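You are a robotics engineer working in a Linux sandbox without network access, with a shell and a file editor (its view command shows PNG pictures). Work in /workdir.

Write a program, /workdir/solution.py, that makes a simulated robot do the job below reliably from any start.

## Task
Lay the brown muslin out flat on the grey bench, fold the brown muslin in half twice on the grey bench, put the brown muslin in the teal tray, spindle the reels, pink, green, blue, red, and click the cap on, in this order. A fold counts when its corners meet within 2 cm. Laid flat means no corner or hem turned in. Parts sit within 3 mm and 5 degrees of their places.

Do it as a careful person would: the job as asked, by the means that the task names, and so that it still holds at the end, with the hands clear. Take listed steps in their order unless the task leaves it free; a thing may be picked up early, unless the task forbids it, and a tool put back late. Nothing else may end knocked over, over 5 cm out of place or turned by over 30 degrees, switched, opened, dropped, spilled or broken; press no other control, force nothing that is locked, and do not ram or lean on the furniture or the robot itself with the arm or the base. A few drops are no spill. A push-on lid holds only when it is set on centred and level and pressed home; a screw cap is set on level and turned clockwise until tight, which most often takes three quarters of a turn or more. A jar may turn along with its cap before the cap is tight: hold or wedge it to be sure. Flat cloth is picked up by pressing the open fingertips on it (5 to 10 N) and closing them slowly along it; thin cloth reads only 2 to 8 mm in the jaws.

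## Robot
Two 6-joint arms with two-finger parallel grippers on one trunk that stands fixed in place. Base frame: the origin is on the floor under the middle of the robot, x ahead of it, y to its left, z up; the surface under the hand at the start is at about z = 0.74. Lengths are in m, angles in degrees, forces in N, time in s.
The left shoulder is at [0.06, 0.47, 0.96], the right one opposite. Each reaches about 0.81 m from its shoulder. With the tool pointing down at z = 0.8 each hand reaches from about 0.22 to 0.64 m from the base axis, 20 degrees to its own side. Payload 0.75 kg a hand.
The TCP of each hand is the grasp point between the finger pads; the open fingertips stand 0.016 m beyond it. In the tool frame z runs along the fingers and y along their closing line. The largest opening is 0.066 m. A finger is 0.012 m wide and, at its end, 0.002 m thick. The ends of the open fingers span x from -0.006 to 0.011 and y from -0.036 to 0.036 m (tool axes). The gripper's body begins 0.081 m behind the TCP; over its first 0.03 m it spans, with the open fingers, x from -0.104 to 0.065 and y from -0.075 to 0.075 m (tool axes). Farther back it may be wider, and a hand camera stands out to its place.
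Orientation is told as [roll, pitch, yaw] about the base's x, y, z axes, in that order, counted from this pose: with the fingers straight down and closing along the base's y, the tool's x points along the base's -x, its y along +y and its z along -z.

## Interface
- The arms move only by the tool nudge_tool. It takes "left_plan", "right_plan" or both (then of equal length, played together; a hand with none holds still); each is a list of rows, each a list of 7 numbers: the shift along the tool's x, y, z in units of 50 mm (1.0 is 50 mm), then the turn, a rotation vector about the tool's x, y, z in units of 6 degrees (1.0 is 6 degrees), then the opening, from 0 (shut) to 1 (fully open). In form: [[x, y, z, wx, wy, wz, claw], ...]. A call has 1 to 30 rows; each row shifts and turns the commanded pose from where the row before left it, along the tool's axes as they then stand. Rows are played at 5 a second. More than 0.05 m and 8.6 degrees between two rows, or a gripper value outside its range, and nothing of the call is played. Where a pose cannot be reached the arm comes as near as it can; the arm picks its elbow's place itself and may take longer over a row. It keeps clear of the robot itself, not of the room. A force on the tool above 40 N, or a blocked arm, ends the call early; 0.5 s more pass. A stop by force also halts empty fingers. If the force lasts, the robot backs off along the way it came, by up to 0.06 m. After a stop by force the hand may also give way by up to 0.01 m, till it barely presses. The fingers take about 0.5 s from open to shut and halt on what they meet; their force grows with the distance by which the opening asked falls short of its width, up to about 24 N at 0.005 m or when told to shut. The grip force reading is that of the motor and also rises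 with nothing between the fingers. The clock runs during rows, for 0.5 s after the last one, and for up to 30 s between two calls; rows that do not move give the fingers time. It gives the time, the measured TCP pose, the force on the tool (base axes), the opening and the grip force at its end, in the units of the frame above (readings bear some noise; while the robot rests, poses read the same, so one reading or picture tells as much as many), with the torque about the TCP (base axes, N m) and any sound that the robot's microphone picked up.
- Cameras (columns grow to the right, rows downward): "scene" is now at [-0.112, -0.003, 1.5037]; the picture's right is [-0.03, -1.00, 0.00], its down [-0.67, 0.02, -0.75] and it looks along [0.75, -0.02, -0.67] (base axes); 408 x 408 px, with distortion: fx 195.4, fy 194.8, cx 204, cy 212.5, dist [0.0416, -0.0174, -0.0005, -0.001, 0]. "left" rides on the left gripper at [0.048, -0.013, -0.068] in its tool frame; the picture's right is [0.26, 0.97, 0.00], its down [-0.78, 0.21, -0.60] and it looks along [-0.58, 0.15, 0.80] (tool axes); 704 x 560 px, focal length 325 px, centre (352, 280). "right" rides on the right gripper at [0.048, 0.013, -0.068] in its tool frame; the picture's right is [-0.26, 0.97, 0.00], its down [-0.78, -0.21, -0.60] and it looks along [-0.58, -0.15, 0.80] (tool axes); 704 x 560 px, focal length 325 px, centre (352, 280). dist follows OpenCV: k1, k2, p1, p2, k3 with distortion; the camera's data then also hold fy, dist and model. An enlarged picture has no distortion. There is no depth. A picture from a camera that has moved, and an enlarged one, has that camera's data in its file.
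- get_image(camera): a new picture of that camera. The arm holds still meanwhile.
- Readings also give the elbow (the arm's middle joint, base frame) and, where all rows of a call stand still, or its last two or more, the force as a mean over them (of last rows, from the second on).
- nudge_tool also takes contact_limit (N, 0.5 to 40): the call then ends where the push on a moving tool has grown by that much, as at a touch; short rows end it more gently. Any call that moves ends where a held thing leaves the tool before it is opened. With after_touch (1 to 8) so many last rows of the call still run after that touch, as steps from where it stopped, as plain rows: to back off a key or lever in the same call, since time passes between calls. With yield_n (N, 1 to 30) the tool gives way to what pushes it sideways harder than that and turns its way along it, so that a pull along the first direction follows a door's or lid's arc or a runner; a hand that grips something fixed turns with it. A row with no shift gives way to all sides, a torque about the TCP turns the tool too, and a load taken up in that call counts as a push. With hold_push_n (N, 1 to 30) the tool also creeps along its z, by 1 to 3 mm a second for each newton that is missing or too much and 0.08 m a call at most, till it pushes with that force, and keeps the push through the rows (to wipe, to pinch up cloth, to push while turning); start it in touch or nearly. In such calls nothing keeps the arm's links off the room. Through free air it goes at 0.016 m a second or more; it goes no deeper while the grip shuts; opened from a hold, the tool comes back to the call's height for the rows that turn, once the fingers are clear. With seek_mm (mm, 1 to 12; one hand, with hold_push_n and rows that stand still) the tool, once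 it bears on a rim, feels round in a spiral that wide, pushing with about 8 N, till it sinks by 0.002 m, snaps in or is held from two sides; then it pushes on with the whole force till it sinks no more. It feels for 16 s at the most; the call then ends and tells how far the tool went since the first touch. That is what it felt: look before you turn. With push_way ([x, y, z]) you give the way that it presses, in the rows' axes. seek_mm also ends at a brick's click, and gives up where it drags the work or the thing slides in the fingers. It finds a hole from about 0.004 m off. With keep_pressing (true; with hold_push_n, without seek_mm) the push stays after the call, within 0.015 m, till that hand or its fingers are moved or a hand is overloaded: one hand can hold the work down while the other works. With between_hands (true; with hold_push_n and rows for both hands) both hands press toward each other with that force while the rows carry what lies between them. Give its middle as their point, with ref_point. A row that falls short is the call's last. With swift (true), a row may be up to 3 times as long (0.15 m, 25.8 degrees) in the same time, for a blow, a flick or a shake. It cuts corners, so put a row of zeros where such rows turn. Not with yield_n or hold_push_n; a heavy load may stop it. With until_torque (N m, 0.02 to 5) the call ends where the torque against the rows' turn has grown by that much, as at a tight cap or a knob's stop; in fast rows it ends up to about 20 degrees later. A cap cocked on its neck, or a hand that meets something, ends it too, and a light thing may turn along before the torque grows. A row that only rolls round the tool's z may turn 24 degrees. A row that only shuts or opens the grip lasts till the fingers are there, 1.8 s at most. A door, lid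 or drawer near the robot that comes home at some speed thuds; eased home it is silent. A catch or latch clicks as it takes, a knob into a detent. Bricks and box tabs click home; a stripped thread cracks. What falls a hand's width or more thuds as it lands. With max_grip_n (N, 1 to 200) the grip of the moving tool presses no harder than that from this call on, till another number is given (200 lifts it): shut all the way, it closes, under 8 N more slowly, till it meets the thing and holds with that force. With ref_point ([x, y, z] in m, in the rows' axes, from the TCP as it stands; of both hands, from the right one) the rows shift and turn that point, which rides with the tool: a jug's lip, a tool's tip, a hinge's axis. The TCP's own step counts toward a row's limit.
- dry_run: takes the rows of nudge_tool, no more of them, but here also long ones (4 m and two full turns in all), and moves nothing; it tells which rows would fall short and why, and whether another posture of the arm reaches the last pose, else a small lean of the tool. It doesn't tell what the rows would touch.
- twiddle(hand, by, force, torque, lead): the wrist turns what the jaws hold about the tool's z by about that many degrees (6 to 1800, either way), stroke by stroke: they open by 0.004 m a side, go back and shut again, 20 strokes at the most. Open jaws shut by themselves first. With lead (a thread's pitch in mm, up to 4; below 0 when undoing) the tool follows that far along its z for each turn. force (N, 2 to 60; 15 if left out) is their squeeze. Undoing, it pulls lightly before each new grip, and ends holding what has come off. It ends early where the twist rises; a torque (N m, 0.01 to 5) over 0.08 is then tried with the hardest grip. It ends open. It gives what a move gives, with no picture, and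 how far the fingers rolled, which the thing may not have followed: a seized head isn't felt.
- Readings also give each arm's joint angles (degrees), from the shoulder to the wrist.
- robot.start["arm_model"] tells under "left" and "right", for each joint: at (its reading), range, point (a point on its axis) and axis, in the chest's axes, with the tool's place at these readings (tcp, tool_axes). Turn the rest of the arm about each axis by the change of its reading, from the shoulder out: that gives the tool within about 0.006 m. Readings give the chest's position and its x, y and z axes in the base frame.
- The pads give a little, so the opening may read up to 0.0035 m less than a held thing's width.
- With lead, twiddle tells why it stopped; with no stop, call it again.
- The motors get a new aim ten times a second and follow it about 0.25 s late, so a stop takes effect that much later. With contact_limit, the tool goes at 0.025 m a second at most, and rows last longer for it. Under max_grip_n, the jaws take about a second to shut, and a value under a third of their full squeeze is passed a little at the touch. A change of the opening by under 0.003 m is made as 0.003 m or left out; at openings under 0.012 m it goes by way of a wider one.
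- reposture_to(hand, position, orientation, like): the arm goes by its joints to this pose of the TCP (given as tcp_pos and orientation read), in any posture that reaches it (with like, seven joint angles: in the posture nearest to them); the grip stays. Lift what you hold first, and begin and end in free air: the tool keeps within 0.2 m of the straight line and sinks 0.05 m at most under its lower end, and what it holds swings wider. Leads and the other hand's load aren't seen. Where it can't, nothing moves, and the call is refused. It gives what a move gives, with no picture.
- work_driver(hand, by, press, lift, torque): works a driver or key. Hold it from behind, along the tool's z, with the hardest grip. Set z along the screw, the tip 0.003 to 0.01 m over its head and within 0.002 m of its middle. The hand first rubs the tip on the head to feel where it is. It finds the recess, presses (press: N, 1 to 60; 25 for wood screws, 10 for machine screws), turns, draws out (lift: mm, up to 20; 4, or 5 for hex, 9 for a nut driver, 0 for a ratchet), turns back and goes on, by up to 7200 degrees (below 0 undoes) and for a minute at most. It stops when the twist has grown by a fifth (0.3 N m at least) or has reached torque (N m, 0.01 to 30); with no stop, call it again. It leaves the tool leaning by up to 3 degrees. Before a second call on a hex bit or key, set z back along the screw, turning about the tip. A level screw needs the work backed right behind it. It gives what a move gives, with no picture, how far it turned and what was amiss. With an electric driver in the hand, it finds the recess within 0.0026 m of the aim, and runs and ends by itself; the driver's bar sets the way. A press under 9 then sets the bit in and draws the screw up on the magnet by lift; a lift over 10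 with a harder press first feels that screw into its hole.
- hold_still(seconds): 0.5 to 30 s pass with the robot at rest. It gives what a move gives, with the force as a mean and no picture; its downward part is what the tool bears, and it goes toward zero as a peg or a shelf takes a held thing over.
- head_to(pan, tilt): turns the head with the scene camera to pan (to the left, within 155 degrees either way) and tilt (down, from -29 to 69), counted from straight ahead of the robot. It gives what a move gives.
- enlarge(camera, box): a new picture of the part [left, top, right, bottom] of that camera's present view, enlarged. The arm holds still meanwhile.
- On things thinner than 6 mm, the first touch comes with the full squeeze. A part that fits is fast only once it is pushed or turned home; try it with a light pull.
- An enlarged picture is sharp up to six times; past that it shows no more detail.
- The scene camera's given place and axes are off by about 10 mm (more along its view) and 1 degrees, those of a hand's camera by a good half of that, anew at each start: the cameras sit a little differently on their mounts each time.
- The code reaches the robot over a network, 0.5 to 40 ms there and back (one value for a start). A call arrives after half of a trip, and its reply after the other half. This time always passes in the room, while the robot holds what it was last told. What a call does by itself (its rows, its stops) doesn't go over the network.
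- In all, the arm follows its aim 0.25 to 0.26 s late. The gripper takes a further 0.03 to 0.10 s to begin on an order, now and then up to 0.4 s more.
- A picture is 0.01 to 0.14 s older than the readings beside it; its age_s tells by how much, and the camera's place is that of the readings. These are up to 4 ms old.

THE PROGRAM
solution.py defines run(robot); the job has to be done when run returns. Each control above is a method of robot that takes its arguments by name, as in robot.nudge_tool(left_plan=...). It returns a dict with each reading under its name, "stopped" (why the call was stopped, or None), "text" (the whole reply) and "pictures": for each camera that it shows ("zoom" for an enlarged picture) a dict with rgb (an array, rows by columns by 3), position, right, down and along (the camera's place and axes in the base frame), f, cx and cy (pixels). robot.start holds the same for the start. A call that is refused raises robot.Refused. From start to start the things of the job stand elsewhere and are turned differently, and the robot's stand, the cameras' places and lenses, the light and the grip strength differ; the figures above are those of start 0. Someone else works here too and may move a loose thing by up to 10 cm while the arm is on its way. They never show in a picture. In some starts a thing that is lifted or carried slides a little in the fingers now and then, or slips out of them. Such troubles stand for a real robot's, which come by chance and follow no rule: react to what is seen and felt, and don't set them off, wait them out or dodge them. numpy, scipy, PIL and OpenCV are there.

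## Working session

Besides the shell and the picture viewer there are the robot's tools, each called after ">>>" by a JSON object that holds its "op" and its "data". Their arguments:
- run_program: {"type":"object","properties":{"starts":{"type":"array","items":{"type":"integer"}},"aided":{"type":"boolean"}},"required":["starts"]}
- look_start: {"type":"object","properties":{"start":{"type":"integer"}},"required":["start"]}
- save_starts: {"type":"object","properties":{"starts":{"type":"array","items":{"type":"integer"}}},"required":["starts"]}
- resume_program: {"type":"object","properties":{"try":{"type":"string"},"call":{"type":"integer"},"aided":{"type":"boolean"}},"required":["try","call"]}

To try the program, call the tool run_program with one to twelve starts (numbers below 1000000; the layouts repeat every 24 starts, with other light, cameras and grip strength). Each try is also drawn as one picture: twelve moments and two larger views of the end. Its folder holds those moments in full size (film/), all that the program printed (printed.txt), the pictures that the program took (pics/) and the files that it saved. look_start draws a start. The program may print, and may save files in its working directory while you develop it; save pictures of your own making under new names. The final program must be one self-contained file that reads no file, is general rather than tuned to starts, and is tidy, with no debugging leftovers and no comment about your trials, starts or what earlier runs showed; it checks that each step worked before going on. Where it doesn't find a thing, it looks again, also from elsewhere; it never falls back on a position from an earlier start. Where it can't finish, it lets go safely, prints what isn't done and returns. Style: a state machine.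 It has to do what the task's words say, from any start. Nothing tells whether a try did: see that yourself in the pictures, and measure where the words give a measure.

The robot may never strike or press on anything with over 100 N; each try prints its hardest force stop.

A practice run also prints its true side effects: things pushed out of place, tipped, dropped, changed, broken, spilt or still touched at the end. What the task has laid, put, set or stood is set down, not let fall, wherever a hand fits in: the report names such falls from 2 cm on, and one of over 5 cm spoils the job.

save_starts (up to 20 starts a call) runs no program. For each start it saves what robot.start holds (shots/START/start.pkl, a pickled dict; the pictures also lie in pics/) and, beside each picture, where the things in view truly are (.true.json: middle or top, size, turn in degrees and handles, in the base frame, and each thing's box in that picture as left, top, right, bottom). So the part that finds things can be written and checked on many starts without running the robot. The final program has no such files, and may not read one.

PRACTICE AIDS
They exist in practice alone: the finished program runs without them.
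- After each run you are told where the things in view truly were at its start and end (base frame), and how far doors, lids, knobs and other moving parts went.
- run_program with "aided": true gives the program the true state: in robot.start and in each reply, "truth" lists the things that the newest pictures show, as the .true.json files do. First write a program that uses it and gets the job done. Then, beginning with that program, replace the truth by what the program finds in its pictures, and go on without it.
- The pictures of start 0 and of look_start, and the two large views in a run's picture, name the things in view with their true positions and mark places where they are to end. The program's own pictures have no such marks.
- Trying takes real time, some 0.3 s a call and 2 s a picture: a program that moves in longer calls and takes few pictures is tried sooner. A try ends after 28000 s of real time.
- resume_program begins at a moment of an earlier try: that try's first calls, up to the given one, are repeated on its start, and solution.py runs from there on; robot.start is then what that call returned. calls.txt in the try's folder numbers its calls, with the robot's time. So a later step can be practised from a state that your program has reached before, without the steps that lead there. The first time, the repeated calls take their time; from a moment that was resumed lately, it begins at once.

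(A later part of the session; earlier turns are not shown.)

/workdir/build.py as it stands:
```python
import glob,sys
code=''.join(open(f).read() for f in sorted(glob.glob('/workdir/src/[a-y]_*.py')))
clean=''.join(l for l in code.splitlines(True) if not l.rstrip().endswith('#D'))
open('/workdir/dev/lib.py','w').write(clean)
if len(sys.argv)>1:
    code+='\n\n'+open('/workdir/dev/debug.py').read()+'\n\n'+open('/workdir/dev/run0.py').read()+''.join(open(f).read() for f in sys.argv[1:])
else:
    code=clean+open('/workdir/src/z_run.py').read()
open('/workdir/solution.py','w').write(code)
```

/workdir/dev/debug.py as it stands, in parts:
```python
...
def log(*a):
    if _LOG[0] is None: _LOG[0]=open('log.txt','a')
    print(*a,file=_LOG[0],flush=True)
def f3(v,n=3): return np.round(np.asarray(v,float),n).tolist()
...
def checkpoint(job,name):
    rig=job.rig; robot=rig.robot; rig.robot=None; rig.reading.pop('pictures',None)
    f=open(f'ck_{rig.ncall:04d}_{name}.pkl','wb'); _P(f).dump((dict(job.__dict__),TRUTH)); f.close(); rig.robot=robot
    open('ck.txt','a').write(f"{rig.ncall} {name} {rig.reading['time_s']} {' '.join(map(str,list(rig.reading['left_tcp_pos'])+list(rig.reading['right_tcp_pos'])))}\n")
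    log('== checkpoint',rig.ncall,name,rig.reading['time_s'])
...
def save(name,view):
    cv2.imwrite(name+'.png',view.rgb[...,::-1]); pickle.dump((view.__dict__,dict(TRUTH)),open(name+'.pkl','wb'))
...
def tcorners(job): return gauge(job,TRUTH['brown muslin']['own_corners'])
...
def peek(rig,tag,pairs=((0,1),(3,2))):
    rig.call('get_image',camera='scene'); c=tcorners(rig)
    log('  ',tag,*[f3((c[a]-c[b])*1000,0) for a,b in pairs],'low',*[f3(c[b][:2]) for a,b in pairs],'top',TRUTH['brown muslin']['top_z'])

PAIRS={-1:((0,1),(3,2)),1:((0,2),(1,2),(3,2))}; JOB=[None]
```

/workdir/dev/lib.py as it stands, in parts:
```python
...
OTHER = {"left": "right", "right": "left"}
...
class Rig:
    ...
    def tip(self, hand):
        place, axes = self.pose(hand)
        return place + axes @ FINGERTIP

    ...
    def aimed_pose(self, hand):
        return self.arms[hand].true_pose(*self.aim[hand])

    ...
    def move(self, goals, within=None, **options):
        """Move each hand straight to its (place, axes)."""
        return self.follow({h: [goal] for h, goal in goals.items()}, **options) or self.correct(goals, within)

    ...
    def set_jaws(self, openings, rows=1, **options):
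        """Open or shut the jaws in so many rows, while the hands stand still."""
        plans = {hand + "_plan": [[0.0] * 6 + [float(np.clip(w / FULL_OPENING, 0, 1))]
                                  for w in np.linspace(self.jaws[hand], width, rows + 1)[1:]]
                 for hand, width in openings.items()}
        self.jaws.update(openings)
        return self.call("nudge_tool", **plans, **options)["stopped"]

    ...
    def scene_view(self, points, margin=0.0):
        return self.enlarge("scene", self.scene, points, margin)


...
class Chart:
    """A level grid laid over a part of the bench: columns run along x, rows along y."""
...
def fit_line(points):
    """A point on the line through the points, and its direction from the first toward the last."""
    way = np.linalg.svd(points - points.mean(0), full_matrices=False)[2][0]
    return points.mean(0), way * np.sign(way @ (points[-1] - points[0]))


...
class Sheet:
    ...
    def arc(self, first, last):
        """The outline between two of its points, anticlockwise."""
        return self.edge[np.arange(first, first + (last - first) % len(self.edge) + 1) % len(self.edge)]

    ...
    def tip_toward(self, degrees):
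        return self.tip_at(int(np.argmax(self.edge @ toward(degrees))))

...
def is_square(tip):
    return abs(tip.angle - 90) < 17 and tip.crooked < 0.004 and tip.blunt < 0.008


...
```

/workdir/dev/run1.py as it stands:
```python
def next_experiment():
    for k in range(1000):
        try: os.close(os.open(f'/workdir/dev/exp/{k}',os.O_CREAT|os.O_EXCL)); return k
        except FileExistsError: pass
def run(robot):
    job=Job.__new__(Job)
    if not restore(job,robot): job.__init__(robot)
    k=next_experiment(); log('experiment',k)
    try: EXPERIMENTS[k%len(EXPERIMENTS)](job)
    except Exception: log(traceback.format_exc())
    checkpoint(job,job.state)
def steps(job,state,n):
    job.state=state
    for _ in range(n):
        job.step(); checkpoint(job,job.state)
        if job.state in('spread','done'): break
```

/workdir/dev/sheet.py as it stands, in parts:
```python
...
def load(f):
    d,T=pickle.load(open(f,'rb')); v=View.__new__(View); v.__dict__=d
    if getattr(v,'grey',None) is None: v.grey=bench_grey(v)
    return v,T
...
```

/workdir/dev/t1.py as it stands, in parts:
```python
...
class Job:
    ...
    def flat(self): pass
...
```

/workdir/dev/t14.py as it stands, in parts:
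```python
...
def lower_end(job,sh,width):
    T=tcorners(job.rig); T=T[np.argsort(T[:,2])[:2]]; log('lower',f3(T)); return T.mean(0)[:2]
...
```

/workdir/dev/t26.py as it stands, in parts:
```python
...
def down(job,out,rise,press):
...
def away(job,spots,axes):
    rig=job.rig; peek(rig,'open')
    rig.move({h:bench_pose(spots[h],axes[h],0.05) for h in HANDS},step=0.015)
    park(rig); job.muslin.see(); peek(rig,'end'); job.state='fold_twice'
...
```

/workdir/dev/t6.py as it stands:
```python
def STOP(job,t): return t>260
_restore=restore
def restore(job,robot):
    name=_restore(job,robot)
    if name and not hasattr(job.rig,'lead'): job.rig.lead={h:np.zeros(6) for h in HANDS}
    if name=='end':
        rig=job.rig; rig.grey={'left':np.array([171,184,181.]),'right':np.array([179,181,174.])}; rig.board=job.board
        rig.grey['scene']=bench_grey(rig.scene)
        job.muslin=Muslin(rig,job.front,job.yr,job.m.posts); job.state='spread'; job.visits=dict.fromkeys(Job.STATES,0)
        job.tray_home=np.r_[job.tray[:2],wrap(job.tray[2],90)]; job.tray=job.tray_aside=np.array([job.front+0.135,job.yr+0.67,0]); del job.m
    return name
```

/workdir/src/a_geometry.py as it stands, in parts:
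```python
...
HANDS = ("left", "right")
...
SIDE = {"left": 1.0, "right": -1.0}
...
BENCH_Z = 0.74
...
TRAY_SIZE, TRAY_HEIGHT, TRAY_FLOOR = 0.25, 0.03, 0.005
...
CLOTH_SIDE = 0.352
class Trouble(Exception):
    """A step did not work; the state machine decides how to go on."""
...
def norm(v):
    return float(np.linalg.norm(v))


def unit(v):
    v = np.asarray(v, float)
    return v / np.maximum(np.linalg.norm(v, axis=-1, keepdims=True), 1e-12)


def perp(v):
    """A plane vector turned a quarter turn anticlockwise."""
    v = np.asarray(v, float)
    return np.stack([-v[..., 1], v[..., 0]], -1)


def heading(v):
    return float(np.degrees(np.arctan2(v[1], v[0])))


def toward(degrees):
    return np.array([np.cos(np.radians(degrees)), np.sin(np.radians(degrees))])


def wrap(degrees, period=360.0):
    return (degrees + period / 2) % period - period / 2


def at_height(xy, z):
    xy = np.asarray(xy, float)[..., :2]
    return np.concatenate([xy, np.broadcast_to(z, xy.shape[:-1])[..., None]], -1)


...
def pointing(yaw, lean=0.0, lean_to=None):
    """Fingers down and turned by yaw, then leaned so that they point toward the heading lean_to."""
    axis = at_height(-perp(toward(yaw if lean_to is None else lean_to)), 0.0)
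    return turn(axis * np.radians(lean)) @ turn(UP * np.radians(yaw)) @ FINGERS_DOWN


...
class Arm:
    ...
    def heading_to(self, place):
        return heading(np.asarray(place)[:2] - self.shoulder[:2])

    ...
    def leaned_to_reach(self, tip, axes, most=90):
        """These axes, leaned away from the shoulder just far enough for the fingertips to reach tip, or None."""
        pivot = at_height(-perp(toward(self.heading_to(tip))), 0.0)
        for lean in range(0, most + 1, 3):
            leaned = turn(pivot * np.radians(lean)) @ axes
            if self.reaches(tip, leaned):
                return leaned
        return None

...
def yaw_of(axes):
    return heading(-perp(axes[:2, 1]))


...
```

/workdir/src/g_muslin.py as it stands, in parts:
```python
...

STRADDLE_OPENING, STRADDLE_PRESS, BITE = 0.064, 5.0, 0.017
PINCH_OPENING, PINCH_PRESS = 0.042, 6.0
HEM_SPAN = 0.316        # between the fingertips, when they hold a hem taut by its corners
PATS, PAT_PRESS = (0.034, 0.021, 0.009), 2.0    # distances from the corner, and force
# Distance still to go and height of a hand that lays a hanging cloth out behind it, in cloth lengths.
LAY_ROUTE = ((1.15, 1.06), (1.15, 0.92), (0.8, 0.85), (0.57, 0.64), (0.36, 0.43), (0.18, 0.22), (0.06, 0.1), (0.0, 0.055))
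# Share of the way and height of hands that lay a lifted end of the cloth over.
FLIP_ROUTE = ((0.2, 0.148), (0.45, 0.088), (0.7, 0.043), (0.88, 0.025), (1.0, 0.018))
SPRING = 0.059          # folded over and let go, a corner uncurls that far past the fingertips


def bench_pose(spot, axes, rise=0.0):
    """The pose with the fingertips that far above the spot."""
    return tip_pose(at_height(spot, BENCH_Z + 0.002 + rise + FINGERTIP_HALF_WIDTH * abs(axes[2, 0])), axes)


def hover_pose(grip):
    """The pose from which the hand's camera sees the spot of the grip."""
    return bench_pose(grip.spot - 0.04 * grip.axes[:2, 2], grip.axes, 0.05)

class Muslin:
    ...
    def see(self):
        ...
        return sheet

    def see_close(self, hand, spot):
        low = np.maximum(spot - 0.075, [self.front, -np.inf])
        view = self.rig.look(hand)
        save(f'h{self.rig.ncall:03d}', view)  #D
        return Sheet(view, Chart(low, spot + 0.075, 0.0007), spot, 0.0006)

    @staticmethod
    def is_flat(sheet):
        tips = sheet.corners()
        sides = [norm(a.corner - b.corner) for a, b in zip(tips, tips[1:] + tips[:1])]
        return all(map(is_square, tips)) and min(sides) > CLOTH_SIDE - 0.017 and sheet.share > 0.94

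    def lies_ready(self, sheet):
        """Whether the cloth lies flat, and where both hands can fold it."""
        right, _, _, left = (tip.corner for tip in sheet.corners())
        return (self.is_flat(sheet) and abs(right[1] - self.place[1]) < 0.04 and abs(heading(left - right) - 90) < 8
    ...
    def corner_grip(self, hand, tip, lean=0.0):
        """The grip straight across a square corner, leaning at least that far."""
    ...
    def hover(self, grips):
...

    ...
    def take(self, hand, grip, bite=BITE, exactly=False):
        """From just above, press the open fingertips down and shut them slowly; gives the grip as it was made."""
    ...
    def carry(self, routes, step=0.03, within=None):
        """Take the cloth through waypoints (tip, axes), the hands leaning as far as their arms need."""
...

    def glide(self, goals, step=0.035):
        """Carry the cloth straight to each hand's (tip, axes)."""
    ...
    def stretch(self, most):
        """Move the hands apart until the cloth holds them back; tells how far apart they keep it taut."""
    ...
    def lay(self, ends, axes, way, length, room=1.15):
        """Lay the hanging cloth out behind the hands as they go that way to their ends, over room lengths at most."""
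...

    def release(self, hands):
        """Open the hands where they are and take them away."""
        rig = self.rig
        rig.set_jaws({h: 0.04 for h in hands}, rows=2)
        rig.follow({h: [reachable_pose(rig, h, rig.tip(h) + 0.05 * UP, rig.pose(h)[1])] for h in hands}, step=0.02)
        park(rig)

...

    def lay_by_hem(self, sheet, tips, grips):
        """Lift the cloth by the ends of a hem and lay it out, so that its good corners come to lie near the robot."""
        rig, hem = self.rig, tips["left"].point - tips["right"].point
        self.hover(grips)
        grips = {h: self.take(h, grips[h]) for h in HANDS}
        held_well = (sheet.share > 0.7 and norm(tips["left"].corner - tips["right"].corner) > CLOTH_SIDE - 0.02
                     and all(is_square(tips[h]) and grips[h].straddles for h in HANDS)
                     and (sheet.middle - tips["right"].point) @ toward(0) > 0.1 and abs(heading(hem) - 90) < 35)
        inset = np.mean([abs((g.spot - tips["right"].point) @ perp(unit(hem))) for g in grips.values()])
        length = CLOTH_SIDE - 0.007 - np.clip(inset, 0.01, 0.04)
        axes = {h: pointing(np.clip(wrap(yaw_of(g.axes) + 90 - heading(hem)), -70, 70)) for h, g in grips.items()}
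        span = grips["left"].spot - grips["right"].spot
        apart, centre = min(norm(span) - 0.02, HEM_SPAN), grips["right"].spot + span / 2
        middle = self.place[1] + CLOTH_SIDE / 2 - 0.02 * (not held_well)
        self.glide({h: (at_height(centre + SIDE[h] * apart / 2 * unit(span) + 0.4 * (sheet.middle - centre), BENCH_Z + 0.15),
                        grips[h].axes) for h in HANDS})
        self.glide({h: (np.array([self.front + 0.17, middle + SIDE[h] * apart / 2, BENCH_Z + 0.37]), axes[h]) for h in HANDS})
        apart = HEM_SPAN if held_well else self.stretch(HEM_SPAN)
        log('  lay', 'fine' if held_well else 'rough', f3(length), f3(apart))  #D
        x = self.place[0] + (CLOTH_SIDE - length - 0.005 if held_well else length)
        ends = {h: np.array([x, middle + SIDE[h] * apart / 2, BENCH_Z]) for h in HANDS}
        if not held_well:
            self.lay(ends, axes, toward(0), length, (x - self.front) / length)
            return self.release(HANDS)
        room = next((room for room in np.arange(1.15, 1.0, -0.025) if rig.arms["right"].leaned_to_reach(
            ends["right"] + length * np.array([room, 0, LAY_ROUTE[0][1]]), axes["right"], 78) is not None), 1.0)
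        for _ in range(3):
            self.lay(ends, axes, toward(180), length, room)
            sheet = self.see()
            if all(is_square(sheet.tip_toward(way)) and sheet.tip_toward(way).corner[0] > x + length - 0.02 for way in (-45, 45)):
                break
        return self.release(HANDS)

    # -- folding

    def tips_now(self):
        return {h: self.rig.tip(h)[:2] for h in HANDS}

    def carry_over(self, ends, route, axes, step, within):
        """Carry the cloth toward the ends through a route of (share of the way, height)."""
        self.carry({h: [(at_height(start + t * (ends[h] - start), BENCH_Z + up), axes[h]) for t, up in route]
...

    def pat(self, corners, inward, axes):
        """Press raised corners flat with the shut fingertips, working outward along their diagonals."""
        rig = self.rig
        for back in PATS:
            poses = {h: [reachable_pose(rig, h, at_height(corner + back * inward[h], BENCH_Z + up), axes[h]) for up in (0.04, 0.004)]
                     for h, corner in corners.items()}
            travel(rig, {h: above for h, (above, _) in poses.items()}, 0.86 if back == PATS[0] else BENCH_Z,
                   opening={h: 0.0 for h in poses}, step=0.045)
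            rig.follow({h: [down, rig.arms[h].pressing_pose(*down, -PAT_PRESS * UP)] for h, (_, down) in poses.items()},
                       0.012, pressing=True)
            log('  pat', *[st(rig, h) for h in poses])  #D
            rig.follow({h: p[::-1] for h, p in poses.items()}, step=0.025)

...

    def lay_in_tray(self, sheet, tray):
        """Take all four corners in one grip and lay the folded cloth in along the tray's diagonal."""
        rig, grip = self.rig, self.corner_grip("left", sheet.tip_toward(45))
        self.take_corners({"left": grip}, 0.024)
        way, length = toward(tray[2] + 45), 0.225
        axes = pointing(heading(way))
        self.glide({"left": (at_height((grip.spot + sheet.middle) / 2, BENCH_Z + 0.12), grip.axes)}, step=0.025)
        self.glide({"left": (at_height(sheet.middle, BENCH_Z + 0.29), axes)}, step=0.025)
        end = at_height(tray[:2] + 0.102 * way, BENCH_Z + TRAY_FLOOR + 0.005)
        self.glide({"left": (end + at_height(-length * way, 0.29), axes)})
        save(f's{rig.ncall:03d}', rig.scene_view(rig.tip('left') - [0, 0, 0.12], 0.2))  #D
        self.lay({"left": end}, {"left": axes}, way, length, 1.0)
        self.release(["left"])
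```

```bash
cd /workdir && cp src/g_muslin.py dev/g_flip.py.txt && python - <<'E'
import re
p='src/a_geometry.py'; s=open(p).read()
s=s.replace('''        """These axes, leaned away from the shoulder just far enough for the fingertips to reach tip, or None."""
        pivot = at_height(-perp(toward(self.heading_to(tip))), 0.0)
        for lean in range(0, most + 1, 3):
''','''        """These axes, leaned from or toward the shoulder just far enough for the fingertips to reach tip, or None."""
        pivot = at_height(-perp(toward(self.heading_to(tip))), 0.0)
        sense = 1 if norm((tip - self.shoulder)[:2]) > 0.3 else -1
        for lean in sense * np.arange(0, most + 1, 3):
''')
open(p,'w').write(s)

p='src/g_muslin.py'; s=open(p).read()
a=s.index('STRADDLE_OPENING, STRADDLE_PRESS'); b=s.index('def bench_pose')
s=s[:a]+'''STRADDLE_OPENING, STRADDLE_PRESS, BITE = 0.064, 5.0, 0.017
PINCH_OPENING, PINCH_PRESS = 0.042, 6.0
HEM_SPAN = 0.318        # between the fingertips, when they hold a hem taut by its corners
PATS, PAT_PRESS = (0.034, 0.021, 0.009), 2.0    # distances from the corner, and force
# Distance still to go and height of a hand that lays a hanging cloth out behind it, in cloth lengths.
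LAY_ROUTE = ((1.15, 1.06), (1.15, 0.92), (0.8, 0.85), (0.57, 0.64), (0.36, 0.43), (0.18, 0.22), (0.06, 0.1), (0.0, 0.055))
# Distance from the bench's front edge and height of hands that draw the cloth up over that edge,
# and then lay all of it or half of it on the bench.
EDGE_ROUTE = ((0.07, 0.33), (0.02, 0.36), (-0.05, 0.36), (-0.05, 0.25), (0.05, 0.23))
WHOLE_ROUTE = ((0.15, 0.18), (0.26, 0.09), (0.325, 0.035), (0.355, 0.016))
HALF_ROUTE = ((0.13, 0.21), (0.205, 0.2))
# Where the strip is hung up for the second fold; distance and height of the hands as they lay half of it down.
DRAPE_FROM, DRAPE_HEADING = np.array([0.45, -0.02]), 110.0
DRAPE_ROUTE = ((0.01, 0.335), (0.07, 0.315), (0.13, 0.285), (0.2, 0.23), (0.255, 0.18))
# Share of the way and height of hands that bring the held end back over the lower half.
RETURN_ROUTE = ((0.25, 0.15), (0.55, 0.093), (0.8, 0.055), (1.0, 0.036))


'''+s[b:]
a=s.index('    def lay_by_hem'); b=s.index('    def pat(self')
s=s[:a]+'''    def lay_by_hem(self, sheet, tips, grips):
        """Lift the cloth by the ends of a hem, and lay it out over the bench's edge."""
        hem = tips["left"].point - tips["right"].point
        grips = self.take_both(grips, BITE, exactly=False)
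        axes = {h: pointing(np.clip(wrap(yaw_of(g.axes) + 90 - heading(hem)), -70, 70)) for h, g in grips.items()}
        span = grips["left"].spot - grips["right"].spot
        apart, centre = min(norm(span) - 0.02, HEM_SPAN), grips["right"].spot + span / 2
        middle = self.place[1] + CLOTH_SIDE / 2 - 0.02
        self.glide({h: (at_height(centre + SIDE[h] * apart / 2 * unit(span) + 0.4 * (sheet.middle - centre), BENCH_Z + 0.15),
                        grips[h].axes) for h in HANDS})
        self.glide({h: (np.array([self.front + 0.12, middle + SIDE[h] * apart / 2, BENCH_Z + 0.33]), axes[h]) for h in HANDS})
        self.draw_over_edge(middle, self.stretch(HEM_SPAN), axes, WHOLE_ROUTE)
        self.release(HANDS)

    def draw_over_edge(self, middle, apart, axes, route):
        """Hang the cloth in front of the bench and draw it up over the edge, which strokes its hem out."""
        for part, step in ((EDGE_ROUTE[:3], 0.03), (EDGE_ROUTE[3:] + route, 0.024)):
            self.carry({h: [(np.array([self.front + x, middle + SIDE[h] * apart / 2, BENCH_Z + up]), axes[h]) for x, up in part]
                        for h in HANDS}, step)

    # -- folding

    def carry_over(self, ends, route, axes, step, within=None):
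        """Carry the cloth toward the ends through a route of (share of the way, height)."""
        starts = {h: self.rig.tip(h)[:2] for h in HANDS}
        self.carry({h: [(at_height(start + t * (ends[h] - start), BENCH_Z + up), axes[h]) for t, up in route]
                    for h, start in starts.items()}, step, within)

    def take_both(self, grips, bite, exactly=True):
        self.hover(grips)
        return {hand: self.take(hand, grip, bite, exactly) for hand, grip in grips.items()}

    def fold_once(self, sheet):
        """Draw the cloth over the edge by its near hem until half of it lies, and lay the held half back over it."""
        near_right, _, _, near_left = sheet.corners()
        self.take_both({"left": self.corner_grip("left", near_left), "right": self.corner_grip("right", near_right)}, BITE)
        checkpoint(JOB[0], 'gripped')  #D
        axes, middle = {h: pointing(-SIDE[h] * 45) for h in HANDS}, self.place[1] + CLOTH_SIDE / 2 + 0.01
        self.carry_over({h: np.array([self.front + 0.1, middle + SIDE[h] * HEM_SPAN / 2]) for h in HANDS},
                        ((0.4, 0.1), (1.0, 0.25)), axes, 0.03)
        for _ in range(3):
            self.draw_over_edge(middle, HEM_SPAN, axes, HALF_ROUTE)
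            lower = self.see()
            tips = {h: lower.tip_toward(SIDE[h] * 135) for h in HANDS}
            if all(map(is_square, tips.values())) and norm(tips["left"].corner - tips["right"].corner) > CLOTH_SIDE - 0.012:
                return self.lay_back({h: tip.corner for h, tip in tips.items()}, toward(0), HEM_SPAN + 0.004, (0.013, 0.012), axes)
        raise Trouble("the free half of the muslin does not lie down flat")

    def fold_twice(self, sheet):
        """Hang the strip up by its right end, lay its free half down behind the hands, and lay the held half back over it.

        The right hand has the two corners, the left hand the end of the crease."""
        near_right, far_right, _, _ = sheet.corners()
        grips = self.take_both({"left": self.corner_grip("left", far_right),
                                "right": self.corner_grip("right", near_right, lean=30)}, 0.022)
        checkpoint(JOB[0], 'gripped2')  #D
        way, width = toward(DRAPE_HEADING), norm(far_right.corner - near_right.corner)
        span = norm(grips["left"].spot - grips["right"].spot) - 0.002
        axes = {"left": pointing(DRAPE_HEADING - 135), "right": pointing(DRAPE_HEADING - 45, 31)}
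        starts = {h: DRAPE_FROM - SIDE[h] * span / 2 * perp(way) for h in HANDS}
        lift = ((0.2, 0.1), (0.5, 0.25), (0.8, 0.36), (1.0, 0.37))
        for _ in range(4):
            self.carry_over(starts, lift, axes, 0.035)
            for part in (DRAPE_ROUTE[:1], DRAPE_ROUTE[1:]):
                self.carry({h: [(at_height(starts[h] + ahead * way, BENCH_Z + up), axes[h]) for ahead, up in part] for h in HANDS})
            near = self.see().tip_toward(DRAPE_HEADING + 135)
            far = self.corner_seen("left", near.corner + width * toward(heading(near.inward) - 45), 0.04)
            log('  lower', f3([*near.corner, near.angle, near.crooked, near.blunt]), far, f3(width))  #D
            if is_square(near) and far is not None and abs(norm(far - near.corner) - width) < 0.02:
                return self.lay_back({"left": far, "right": near.corner}, way, span, (0.012, 0.012), axes)
            lift = ((0.3, 0.27), (0.8, 0.36), (1.0, 0.37))
        raise Trouble("the free half of the muslin does not lie down flat")

    def corner_seen(self, hand, near, within):
        """The square corner that the hand's camera sees near that place, or None."""
        try:
            tips = self.see_close(hand, near).tips(0.024)
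        except Trouble:
            return None
        log('   seen', hand, f3(near), *[f3([*t.corner, t.angle, t.crooked, t.blunt]) for t in tips if norm(t.corner - near) < 0.05])  #D
        return min((tip.corner for tip in tips if is_square(tip) and norm(tip.corner - near) < within),
                   key=lambda corner: norm(corner - near), default=None)

    def lay_back(self, corners, way, span, insets, axes):
        """Bring the held end back onto the corners of the lower half, which runs that way from them, and let it go.

        insets place the right hand's fingertips from its corner: toward the other corner, and into the cloth."""
        def goals(short):
            along = unit(corners["left"] - corners["right"])
            right = corners["right"] + insets[0] * along + (insets[1] + short) * perp(along) * np.sign(perp(along) @ way)
            return {"left": right + span * along, "right": right}

        rig = self.rig
        checkpoint(JOB[0], 'half')  #D
        self.carry_over(goals(0.035), RETURN_ROUTE, axes, 0.018)
        seen = {hand: self.corner_seen(hand, corner, 0.025) for hand, corner in corners.items()}
        corners = {hand: corners[hand] if corner is None else corner for hand, corner in seen.items()}
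        self.carry_over(goals(0.0), ((0.6, 0.022), (1.0, 0.014)), axes, 0.012, 0.002)
        pairs = PAIRS[-1 if span > 0.25 else 1]; peek(rig, 'held', pairs); checkpoint(JOB[0], 'held')  #D
        rig.move({h: bench_pose(spot, rig.aimed_pose(h)[1], 0.004) for h, spot in goals(0.0).items()}, step=0.008)
        self.release(HANDS, 0.05, rows=6)
        peek(rig, 'open', pairs); self.see()  #D

'''+s[b:]
s=s.replace('''    def release(self, hands):
        """Open the hands where they are and take them away."""
        rig = self.rig
        rig.set_jaws({h: 0.04 for h in hands}, rows=2)''','''    def release(self, hands, opening=0.04, rows=2):
        """Open the hands where they are and take them away."""
        rig = self.rig
        rig.set_jaws({h: opening for h in hands}, rows)''')
a=s.index('    @staticmethod\n    def corner_near')
s=s[:a]+'''    def lay_in_tray(self, sheet, tray):
        """Take all four corners in one grip and lay the folded cloth in along the tray's diagonal."""
        rig, grip = self.rig, self.corner_grip("left", sheet.tip_toward(DRAPE_HEADING + 135))
        self.take_both({"left": grip}, 0.026)
        way, length = toward(tray[2] - 45), 0.225
        axes = pointing(heading(way))
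        self.glide({"left": (at_height((grip.spot + sheet.middle) / 2, BENCH_Z + 0.12), grip.axes)}, step=0.025)
        self.glide({"left": (at_height(sheet.middle, BENCH_Z + 0.29), axes)}, step=0.025)
        end = at_height(tray[:2] + 0.102 * way, BENCH_Z + TRAY_FLOOR + 0.005)
        self.glide({"left": (end + at_height(-length * way, 0.29), axes)})
        save(f's{rig.ncall:03d}', rig.scene_view(rig.tip('left') - [0, 0, 0.12], 0.2)); checkpoint(JOB[0], 'hanging')  #D
        self.lay({"left": end}, {"left": axes}, way, length, 1.0)
        self.release(["left"])
'''
open('src/g_muslin.py','w').write(s)
E
cat dev/t21.py; cat > dev/t27.py <<'E'
exec(open('/workdir/dev/t6.py').read()); exec(open('/workdir/dev/run1.py').read())
def a(job): steps(job,'fold_once',3)
EXPERIMENTS=[a]
E
rm -f dev/exp/*; python build.py dev/t27.py
```

```text
exec(open('/workdir/dev/t6.py').read()); exec(open('/workdir/dev/run1.py').read())
EXPERIMENTS=[lambda job:steps(job,'fold_once',3)]
```

>>> {"op": "resume_program", "data": {"try": "014_start14", "call": 136, "aided": true}}

```text
start 14: the program ran to its end; ended at 333 s after 82 calls; force stops 0; side effects: ck tray was pushed out of place; picture: runs/076_start14/film.png
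truly, at the start (base frame, m): brown muslin middle [0.536, 0.073, 0.763], its own corners [[0.502, 0.062, 0.741], [0.557, -0.037, 0.756], [0.5, 0.121, 0.789], [0.489, 0.205, 0.746]], 18% lying open; grey bench top [0.68, 0.035, 0.74], turned -90.0 degrees; tray top [0.434, 0.324, 0.745], turned -90.0 degrees; pink lace reel middle [0.422, -0.282, 0.76], turned -176.0 degrees; green lace reel middle [0.311, -0.159, 0.756], turned -144.0 degrees; blue lace reel middle [0.392, -0.385, 0.756], turned -86.0 degrees; red lace reel middle [0.314, -0.298, 0.758], turned -81.0 degrees; wooden end cap middle [0.47, -0.183, 0.757], turned -60.0 degrees; small project board middle [0.47, -0.27, 0.744], turned -90.0 degrees; reel spindle middle [0.56, -0.245, 0.805], turned -90.0 degrees; teal tray middle [0.434, 0.324, 0.755], turned -90.0 degrees
truly, at the end (base frame, m): brown muslin middle [0.428, 0.178, 0.746], its own corners [[0.336, 0.195, 0.744], [0.347, 0.182, 0.743], [0.387, 0.008, 0.741], [0.377, 0.022, 0.742]], 36% lying open; grey bench top [0.68, 0.035, 0.74], turned -90.0 degrees; tray top [0.418, 0.573, 0.745], turned -89.0 degrees; pink lace reel middle [0.422, -0.282, 0.76], turned -176.0 degrees; green lace reel middle [0.311, -0.159, 0.756], turned -144.0 degrees; blue lace reel middle [0.392, -0.385, 0.756], turned -86.0 degrees; red lace reel middle [0.314, -0.298, 0.758], turned -81.0 degrees; wooden end cap middle [0.47, -0.183, 0.757], turned -60.0 degrees; teal tray middle [0.418, 0.573, 0.755], turned -89.0 degrees; small project board middle [0.47, -0.27, 0.744], turned -90.0 degrees; reel spindle middle [0.56, -0.245, 0.805], turned -90.0 degrees; yellow t-shirt middle [0.643, 0.549, 0.772], its own corners (two of the hem, then the upper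 outer ends) [[0.564, 0.545, 0.741], [0.636, 0.553, 0.741], [0.692, 0.451, 0.741], [0.588, 0.626, 0.741]], the middle of its top edge [0.727, 0.527, 0.745], 20% lying open
```

```bash
cd /workdir && C=4 H=360 ./show
```

```text
runs/076_start14/
14:07:37
restore /workdir/runs/015_start14/ck_0136_end.pkl 0.0002
experiment 0
     true [[0.302, -0.092, 0.741], [0.651, -0.092, 0.741], [0.637, 0.265, 0.741], [0.292, 0.254, 0.752]] open 0.96 top 0.752
  pressed True [0.305, 0.24] yaw -45 [143 t230.0] left tip[0.3022, 0.2414, 0.7429] lean0 F[2.9, -3.9, 0.5] w0.0539
  shut [145 t235.1] left tip[0.3032, 0.2426, 0.76] lean0 F[-0.9, 0.3, -1.9] w0.0015
  pressed True [0.304, -0.076] yaw 46 [152 t240.0] right tip[0.3042, -0.0774, 0.743] lean0 F[1.0, 0.9, 6.7] w0.0536
  shut [154 t244.7] right tip[0.3015, -0.0757, 0.7617] lean0 F[0.6, 0.6, -2.1] w0.0016
== checkpoint 155 gripped 244.7
     true [[0.475, -0.02, 0.933], [0.302, -0.035, 0.741], [0.29, 0.319, 0.742], [0.477, 0.315, 0.95]] open 0.6 top 0.957
== checkpoint 159 half 253.7
   seen left [0.289, 0.319] [0.289, 0.318, 88.594, 0.0, 0.002]
   seen right [0.303, -0.033] [0.351, -0.024, 341.43, 0.004, 0.01] [0.304, -0.035, 92.695, 0.001, 0.003]
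   held [6.0, 8.0, 18.0] [4.0, -7.0, 21.0] low [0.303, -0.036] [0.29, 0.318] top 0.77
== checkpoint 165 held 259.7
   open [4.0, 13.0, 6.0] [-8.0, -12.0, 2.0] low [0.298, -0.029] [0.3, 0.328] top 0.761
     true [[0.302, -0.016, 0.747], [0.298, -0.029, 0.741], [0.3, 0.328, 0.743], [0.292, 0.316, 0.745]] open 0.5 top 0.761
== checkpoint 171 fold_twice 268.5
     true [[0.302, -0.016, 0.747], [0.298, -0.029, 0.741], [0.3, 0.328, 0.743], [0.292, 0.316, 0.745]] open 0.5 top 0.761
  pressed True [0.463, -0.014] yaw -43 [181 t278.6] left tip[0.4625, -0.0133, 0.7431] lean15 F[3.5, -5.0, 8.8] w0.0635
   STOP 182 stopped in row 9 (left hand): the held thing left the tool; the commanded pose is now the measured one
  shut [184 t284.2] left tip[0.4656, -0.015, 0.7524] lean16 F[3.5, -4.5, -1.6] w0.0015
  pressed True [0.323, -0.017] yaw 45 [190 t288.4] right tip[0.3224, -0.0176, 0.746] lean30 F[2.9, 4.8, 4.6] w0.0636
   STOP 191 stopped in row 7 (right hand): the held thing left the tool; the commanded pose is now the measured one
  shut [193 t294.2] right tip[0.3237, -0.0124, 0.763] lean31 F[2.0, 3.4, -3.4] w0.0016
== checkpoint 194 gripped2 294.2
     true [[0.298, 0.194, 0.909], [0.297, 0.191, 0.911], [0.391, -0.005, 0.741], [0.374, 0.014, 0.741]] open 0.32 top 0.939
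   seen left [0.505, 0.133]
  lower [0.397, -0.01, 52.41, 0.004, 0.008] None 0.179
     true [[0.297, 0.194, 0.909], [0.295, 0.191, 0.911], [0.386, -0.006, 0.741], [0.373, 0.01, 0.741]] open 0.33 top 0.937
   seen left [0.509, 0.116]
  lower [0.392, -0.02, 41.79, 0.003, 0.017] None 0.179
     true [[0.299, 0.192, 0.905], [0.297, 0.189, 0.906], [0.393, -0.005, 0.741], [0.381, 0.012, 0.741]] open 0.32 top 0.939
   seen left [0.516, 0.12]
  lower [0.395, -0.013, 40.966, 0.002, 0.011] None 0.179
     true [[0.296, 0.192, 0.904], [0.295, 0.189, 0.905], [0.397, -0.006, 0.741], [0.385, 0.01, 0.741]] open 0.33 top 0.939
   seen left [0.519, 0.122]
  lower [0.393, -0.007, 38.531, 0.002, 0.013] None 0.179
TROUBLE fold_twice the free half of the muslin does not lie down flat
== checkpoint 218 spread 333.1
== checkpoint 218 spread 333.1
```

View /workdir/view/a.png

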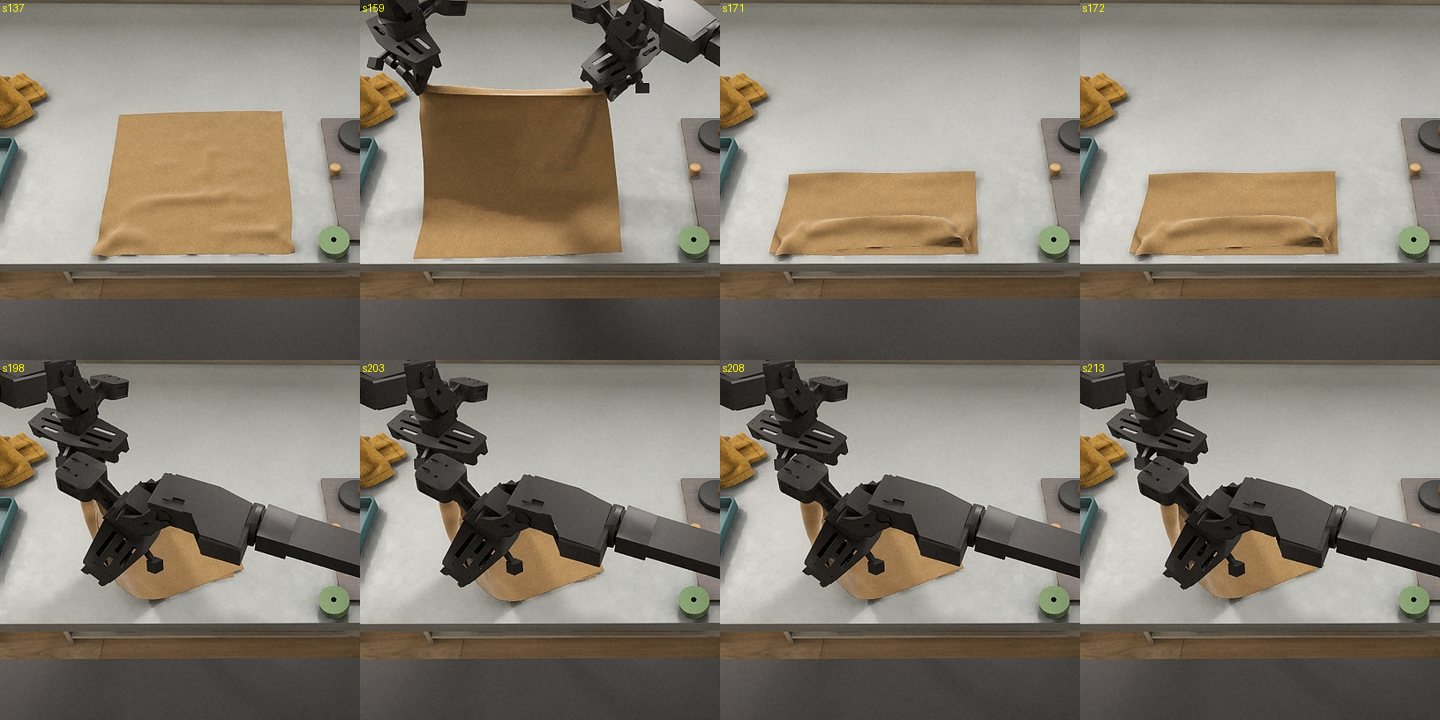

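```bash
cd /workdir && ls runs/076*/*.png | tr '\n' ' '; d=runs/076_start14; ./m 3 400 $d/h161.png $d/h162.png $d/h199.png $d/h204.png $d/g184.png $d/g193.png; python - <<'E'
import json,glob,numpy as np
R=[]
for s in range(24):
    th={t['name']:t for t in json.load(open(f'shots/{s}/pics/000_scene.true.json'))['things']}
    b=th['small project board']['centre']; f=b[0]-0.19
    L=[(round(t['centre'][0]-f,3),round(t['centre'][1]+t['size'][0]/2-b[1]-0.17,3),n.split()[0]) for n,t in th.items() if 'lace' in n or 'cap' in n]
    print(s,round(f,2),max(L,key=lambda l:l[1]))
E
```

```text
runs/076_start14/film.png runs/076_start14/g145.png runs/076_start14/g154.png runs/076_start14/g184.png runs/076_start14/g193.png runs/076_start14/h139.png runs/076_start14/h147.png runs/076_start14/h161.png runs/076_start14/h162.png runs/076_start14/h174.png runs/076_start14/h186.png runs/076_start14/h199.png runs/076_start14/h204.png runs/076_start14/h209.png runs/076_start14/h214.png runs/076_start14/s137.png runs/076_start14/s159.png runs/076_start14/s171.png runs/076_start14/s172.png runs/076_start14/s198.png runs/076_start14/s203.png runs/076_start14/s208.png runs/076_start14/s213.png 0 0.28 (0.079, -0.029, 'green')
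1 0.28 (0.239, -0.052, 'wooden')
2 0.23 (0.057, -0.037, 'green')
3 0.23 (0.159, -0.037, 'blue')
4 0.28 (0.173, -0.082, 'blue')
5 0.23 (0.063, -0.033, 'green')
6 0.28 (0.07, -0.031, 'green')
7 0.28 (0.048, -0.029, 'green')
8 0.23 (0.086, -0.034, 'green')
9 0.23 (0.18, -0.046, 'blue')
10 0.28 (0.182, -0.041, 'blue')
11 0.28 (0.152, -0.08, 'blue')
12 0.23 (0.065, -0.027, 'pink')
13 0.28 (0.149, -0.046, 'blue')
14 0.28 (0.031, -0.033, 'green')
15 0.28 (0.216, -0.049, 'wooden')
16 0.23 (0.183, -0.034, 'blue')
17 0.28 (0.035, -0.031, 'blue')
18 0.23 (0.061, -0.089, 'green')
19 0.23 (0.087, -0.031, 'green')
20 0.23 (0.174, -0.038, 'blue')
21 0.28 (0.212, -0.028, 'green')
22 0.23 (0.182, -0.045, 'blue')
23 0.23 (0.054, -0.106, 'green')
```

View /workdir/view/a.png

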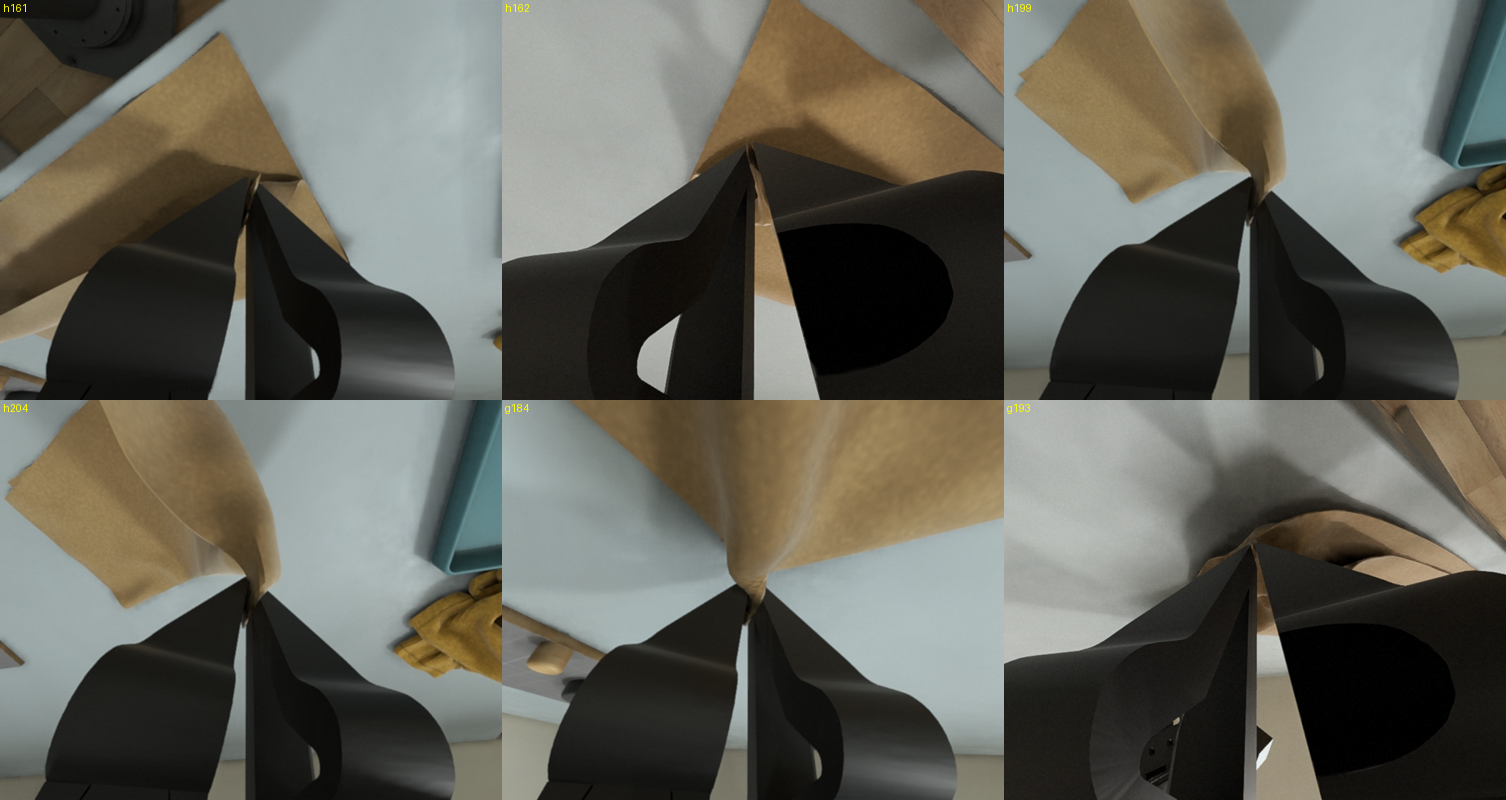

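```bash
cd /workdir && python - <<'E'
p='src/g_muslin.py'; s=open(p).read()
s=s.replace("HALF_ROUTE = ((0.13, 0.21), (0.205, 0.2))","HALF_ROUTE = ((0.14, 0.21), (0.225, 0.2))")
s=s.replace('''    def see_close(self, hand, spot):
        low = np.maximum(spot - 0.075, [self.front, -np.inf])
''','''    def see_close(self, hand, spot, radius=0.075):
        low = np.maximum(spot - radius, [self.front, -np.inf])
''').replace("Chart(low, spot + 0.075, 0.0007)","Chart(low, spot + radius, radius / 110)")
a=s.index("            near = self.see().tip_toward(DRAPE_HEADING + 135)"); b=s.index("            lift = ((0.3, 0.27)")
s=s[:a]+'''            corners = self.lower_end(DRAPE_FROM + 0.05 * way, way, width)
            if corners:
                return self.lay_back(corners, way, span, (0.014, 0.016), axes)
'''+s[b:]
s=s.replace('''    def corner_seen(self''','''    def lower_end(self, near, way, width):
        """The corners of the strip's lower end as the left hand's camera sees them, or None if it does not lie flat."""
        sheet = self.see_close("left", near, 0.15)
        crease = sheet.tip_toward(heading(way) - 135)
        end = sheet.arc(crease.index - round(0.75 * width / sheet.STEP), crease.index - 8)
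        along = -fit_line(end)[1]
        beside = sheet.arc(crease.index - round((width + 0.06) / sheet.STEP), crease.index)
        reach = np.max((beside - crease.corner) @ along)
        log('  lower', f3([*crease.corner, crease.angle, crease.crooked, crease.blunt]), f3(crease.corner + reach * along), f3([reach, width, along @ way]))  #D
        log('     true', f3(tcorners(self.rig)))  #D
        if is_square(crease) and abs(reach - width) < 0.022 and abs(along @ way) < 0.25:
            return {"left": crease.corner, "right": crease.corner + reach * along}
        return None

    def corner_seen(self''')
s=s.replace('''        seen = {hand: self.corner_seen(hand, corner, 0.025) for hand, corner in corners.items()}
        corners = {hand: corners[hand] if corner is None else corner for hand, corner in seen.items()}
''','''        shifts = {hand: seen - corner for hand, corner in corners.items()
                  for seen in [self.corner_seen(hand, corner, 0.025)] if seen is not None}
        corners = {hand: corner + shifts.get(hand, shifts.get(OTHER[hand], 0.0)) for hand, corner in corners.items()}
''')
open(p,'w').write(s)
E
cat > dev/t27.py <<'E'
exec(open('/workdir/dev/t6.py').read()); exec(open('/workdir/dev/run1.py').read())
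def a(job):
    m=job.muslin; sheet=m.see(); c=sheet.corners(); tips={'right':c[0],'left':c[3]}
    m.lay_by_hem(sheet,tips,{h:m.corner_grip(h,t) for h,t in tips.items()}); checkpoint(job,'flat')
    steps(job,'fold_once',3)
EXPERIMENTS=[a]
E
rm -f dev/exp/*; python build.py dev/t27.py
```

```text
(no output)
```

>>> {"op": "resume_program", "data": {"try": "014_start14", "call": 136, "aided": true}}

```text
start 14: the program ran to its end; ended at 373 s after 103 calls; force stops 0; side effects: ck tray was pushed out of place; picture: runs/077_start14/film.png
truly, at the start (base frame, m): brown muslin middle [0.536, 0.073, 0.763], its own corners [[0.502, 0.062, 0.741], [0.557, -0.037, 0.756], [0.5, 0.121, 0.789], [0.489, 0.205, 0.746]], 18% lying open; grey bench top [0.68, 0.035, 0.74], turned -90.0 degrees; tray top [0.434, 0.324, 0.745], turned -90.0 degrees; pink lace reel middle [0.422, -0.282, 0.76], turned -176.0 degrees; green lace reel middle [0.311, -0.159, 0.756], turned -144.0 degrees; blue lace reel middle [0.392, -0.385, 0.756], turned -86.0 degrees; red lace reel middle [0.314, -0.298, 0.758], turned -81.0 degrees; wooden end cap middle [0.47, -0.183, 0.757], turned -60.0 degrees; small project board middle [0.47, -0.27, 0.744], turned -90.0 degrees; reel spindle middle [0.56, -0.245, 0.805], turned -90.0 degrees; teal tray middle [0.434, 0.324, 0.755], turned -90.0 degrees
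truly, at the end (base frame, m): brown muslin middle [0.438, 0.204, 0.752], its own corners [[0.357, 0.189, 0.744], [0.382, 0.275, 0.751], [0.472, 0.074, 0.748], [0.406, 0.029, 0.741]], 31% lying open; grey bench top [0.68, 0.035, 0.74], turned -90.0 degrees; tray top [0.418, 0.573, 0.745], turned -89.0 degrees; pink lace reel middle [0.422, -0.282, 0.76], turned -176.0 degrees; green lace reel middle [0.311, -0.159, 0.756], turned -144.0 degrees; blue lace reel middle [0.392, -0.385, 0.756], turned -86.0 degrees; red lace reel middle [0.314, -0.298, 0.758], turned -81.0 degrees; wooden end cap middle [0.47, -0.183, 0.757], turned -60.0 degrees; teal tray middle [0.418, 0.573, 0.755], turned -89.0 degrees; small project board middle [0.47, -0.27, 0.744], turned -90.0 degrees; reel spindle middle [0.56, -0.245, 0.805], turned -90.0 degrees; yellow t-shirt middle [0.643, 0.549, 0.772], its own corners (two of the hem, then the upper outer ends) [[0.564, 0.545, 0.741], [0.636, 0.553, 0.741], [0.692, 0.451, 0.741], [0.588, 0.626, 0.741]], the middle of its top edge [0.727, 0.527, 0.745], 20% lying open
```

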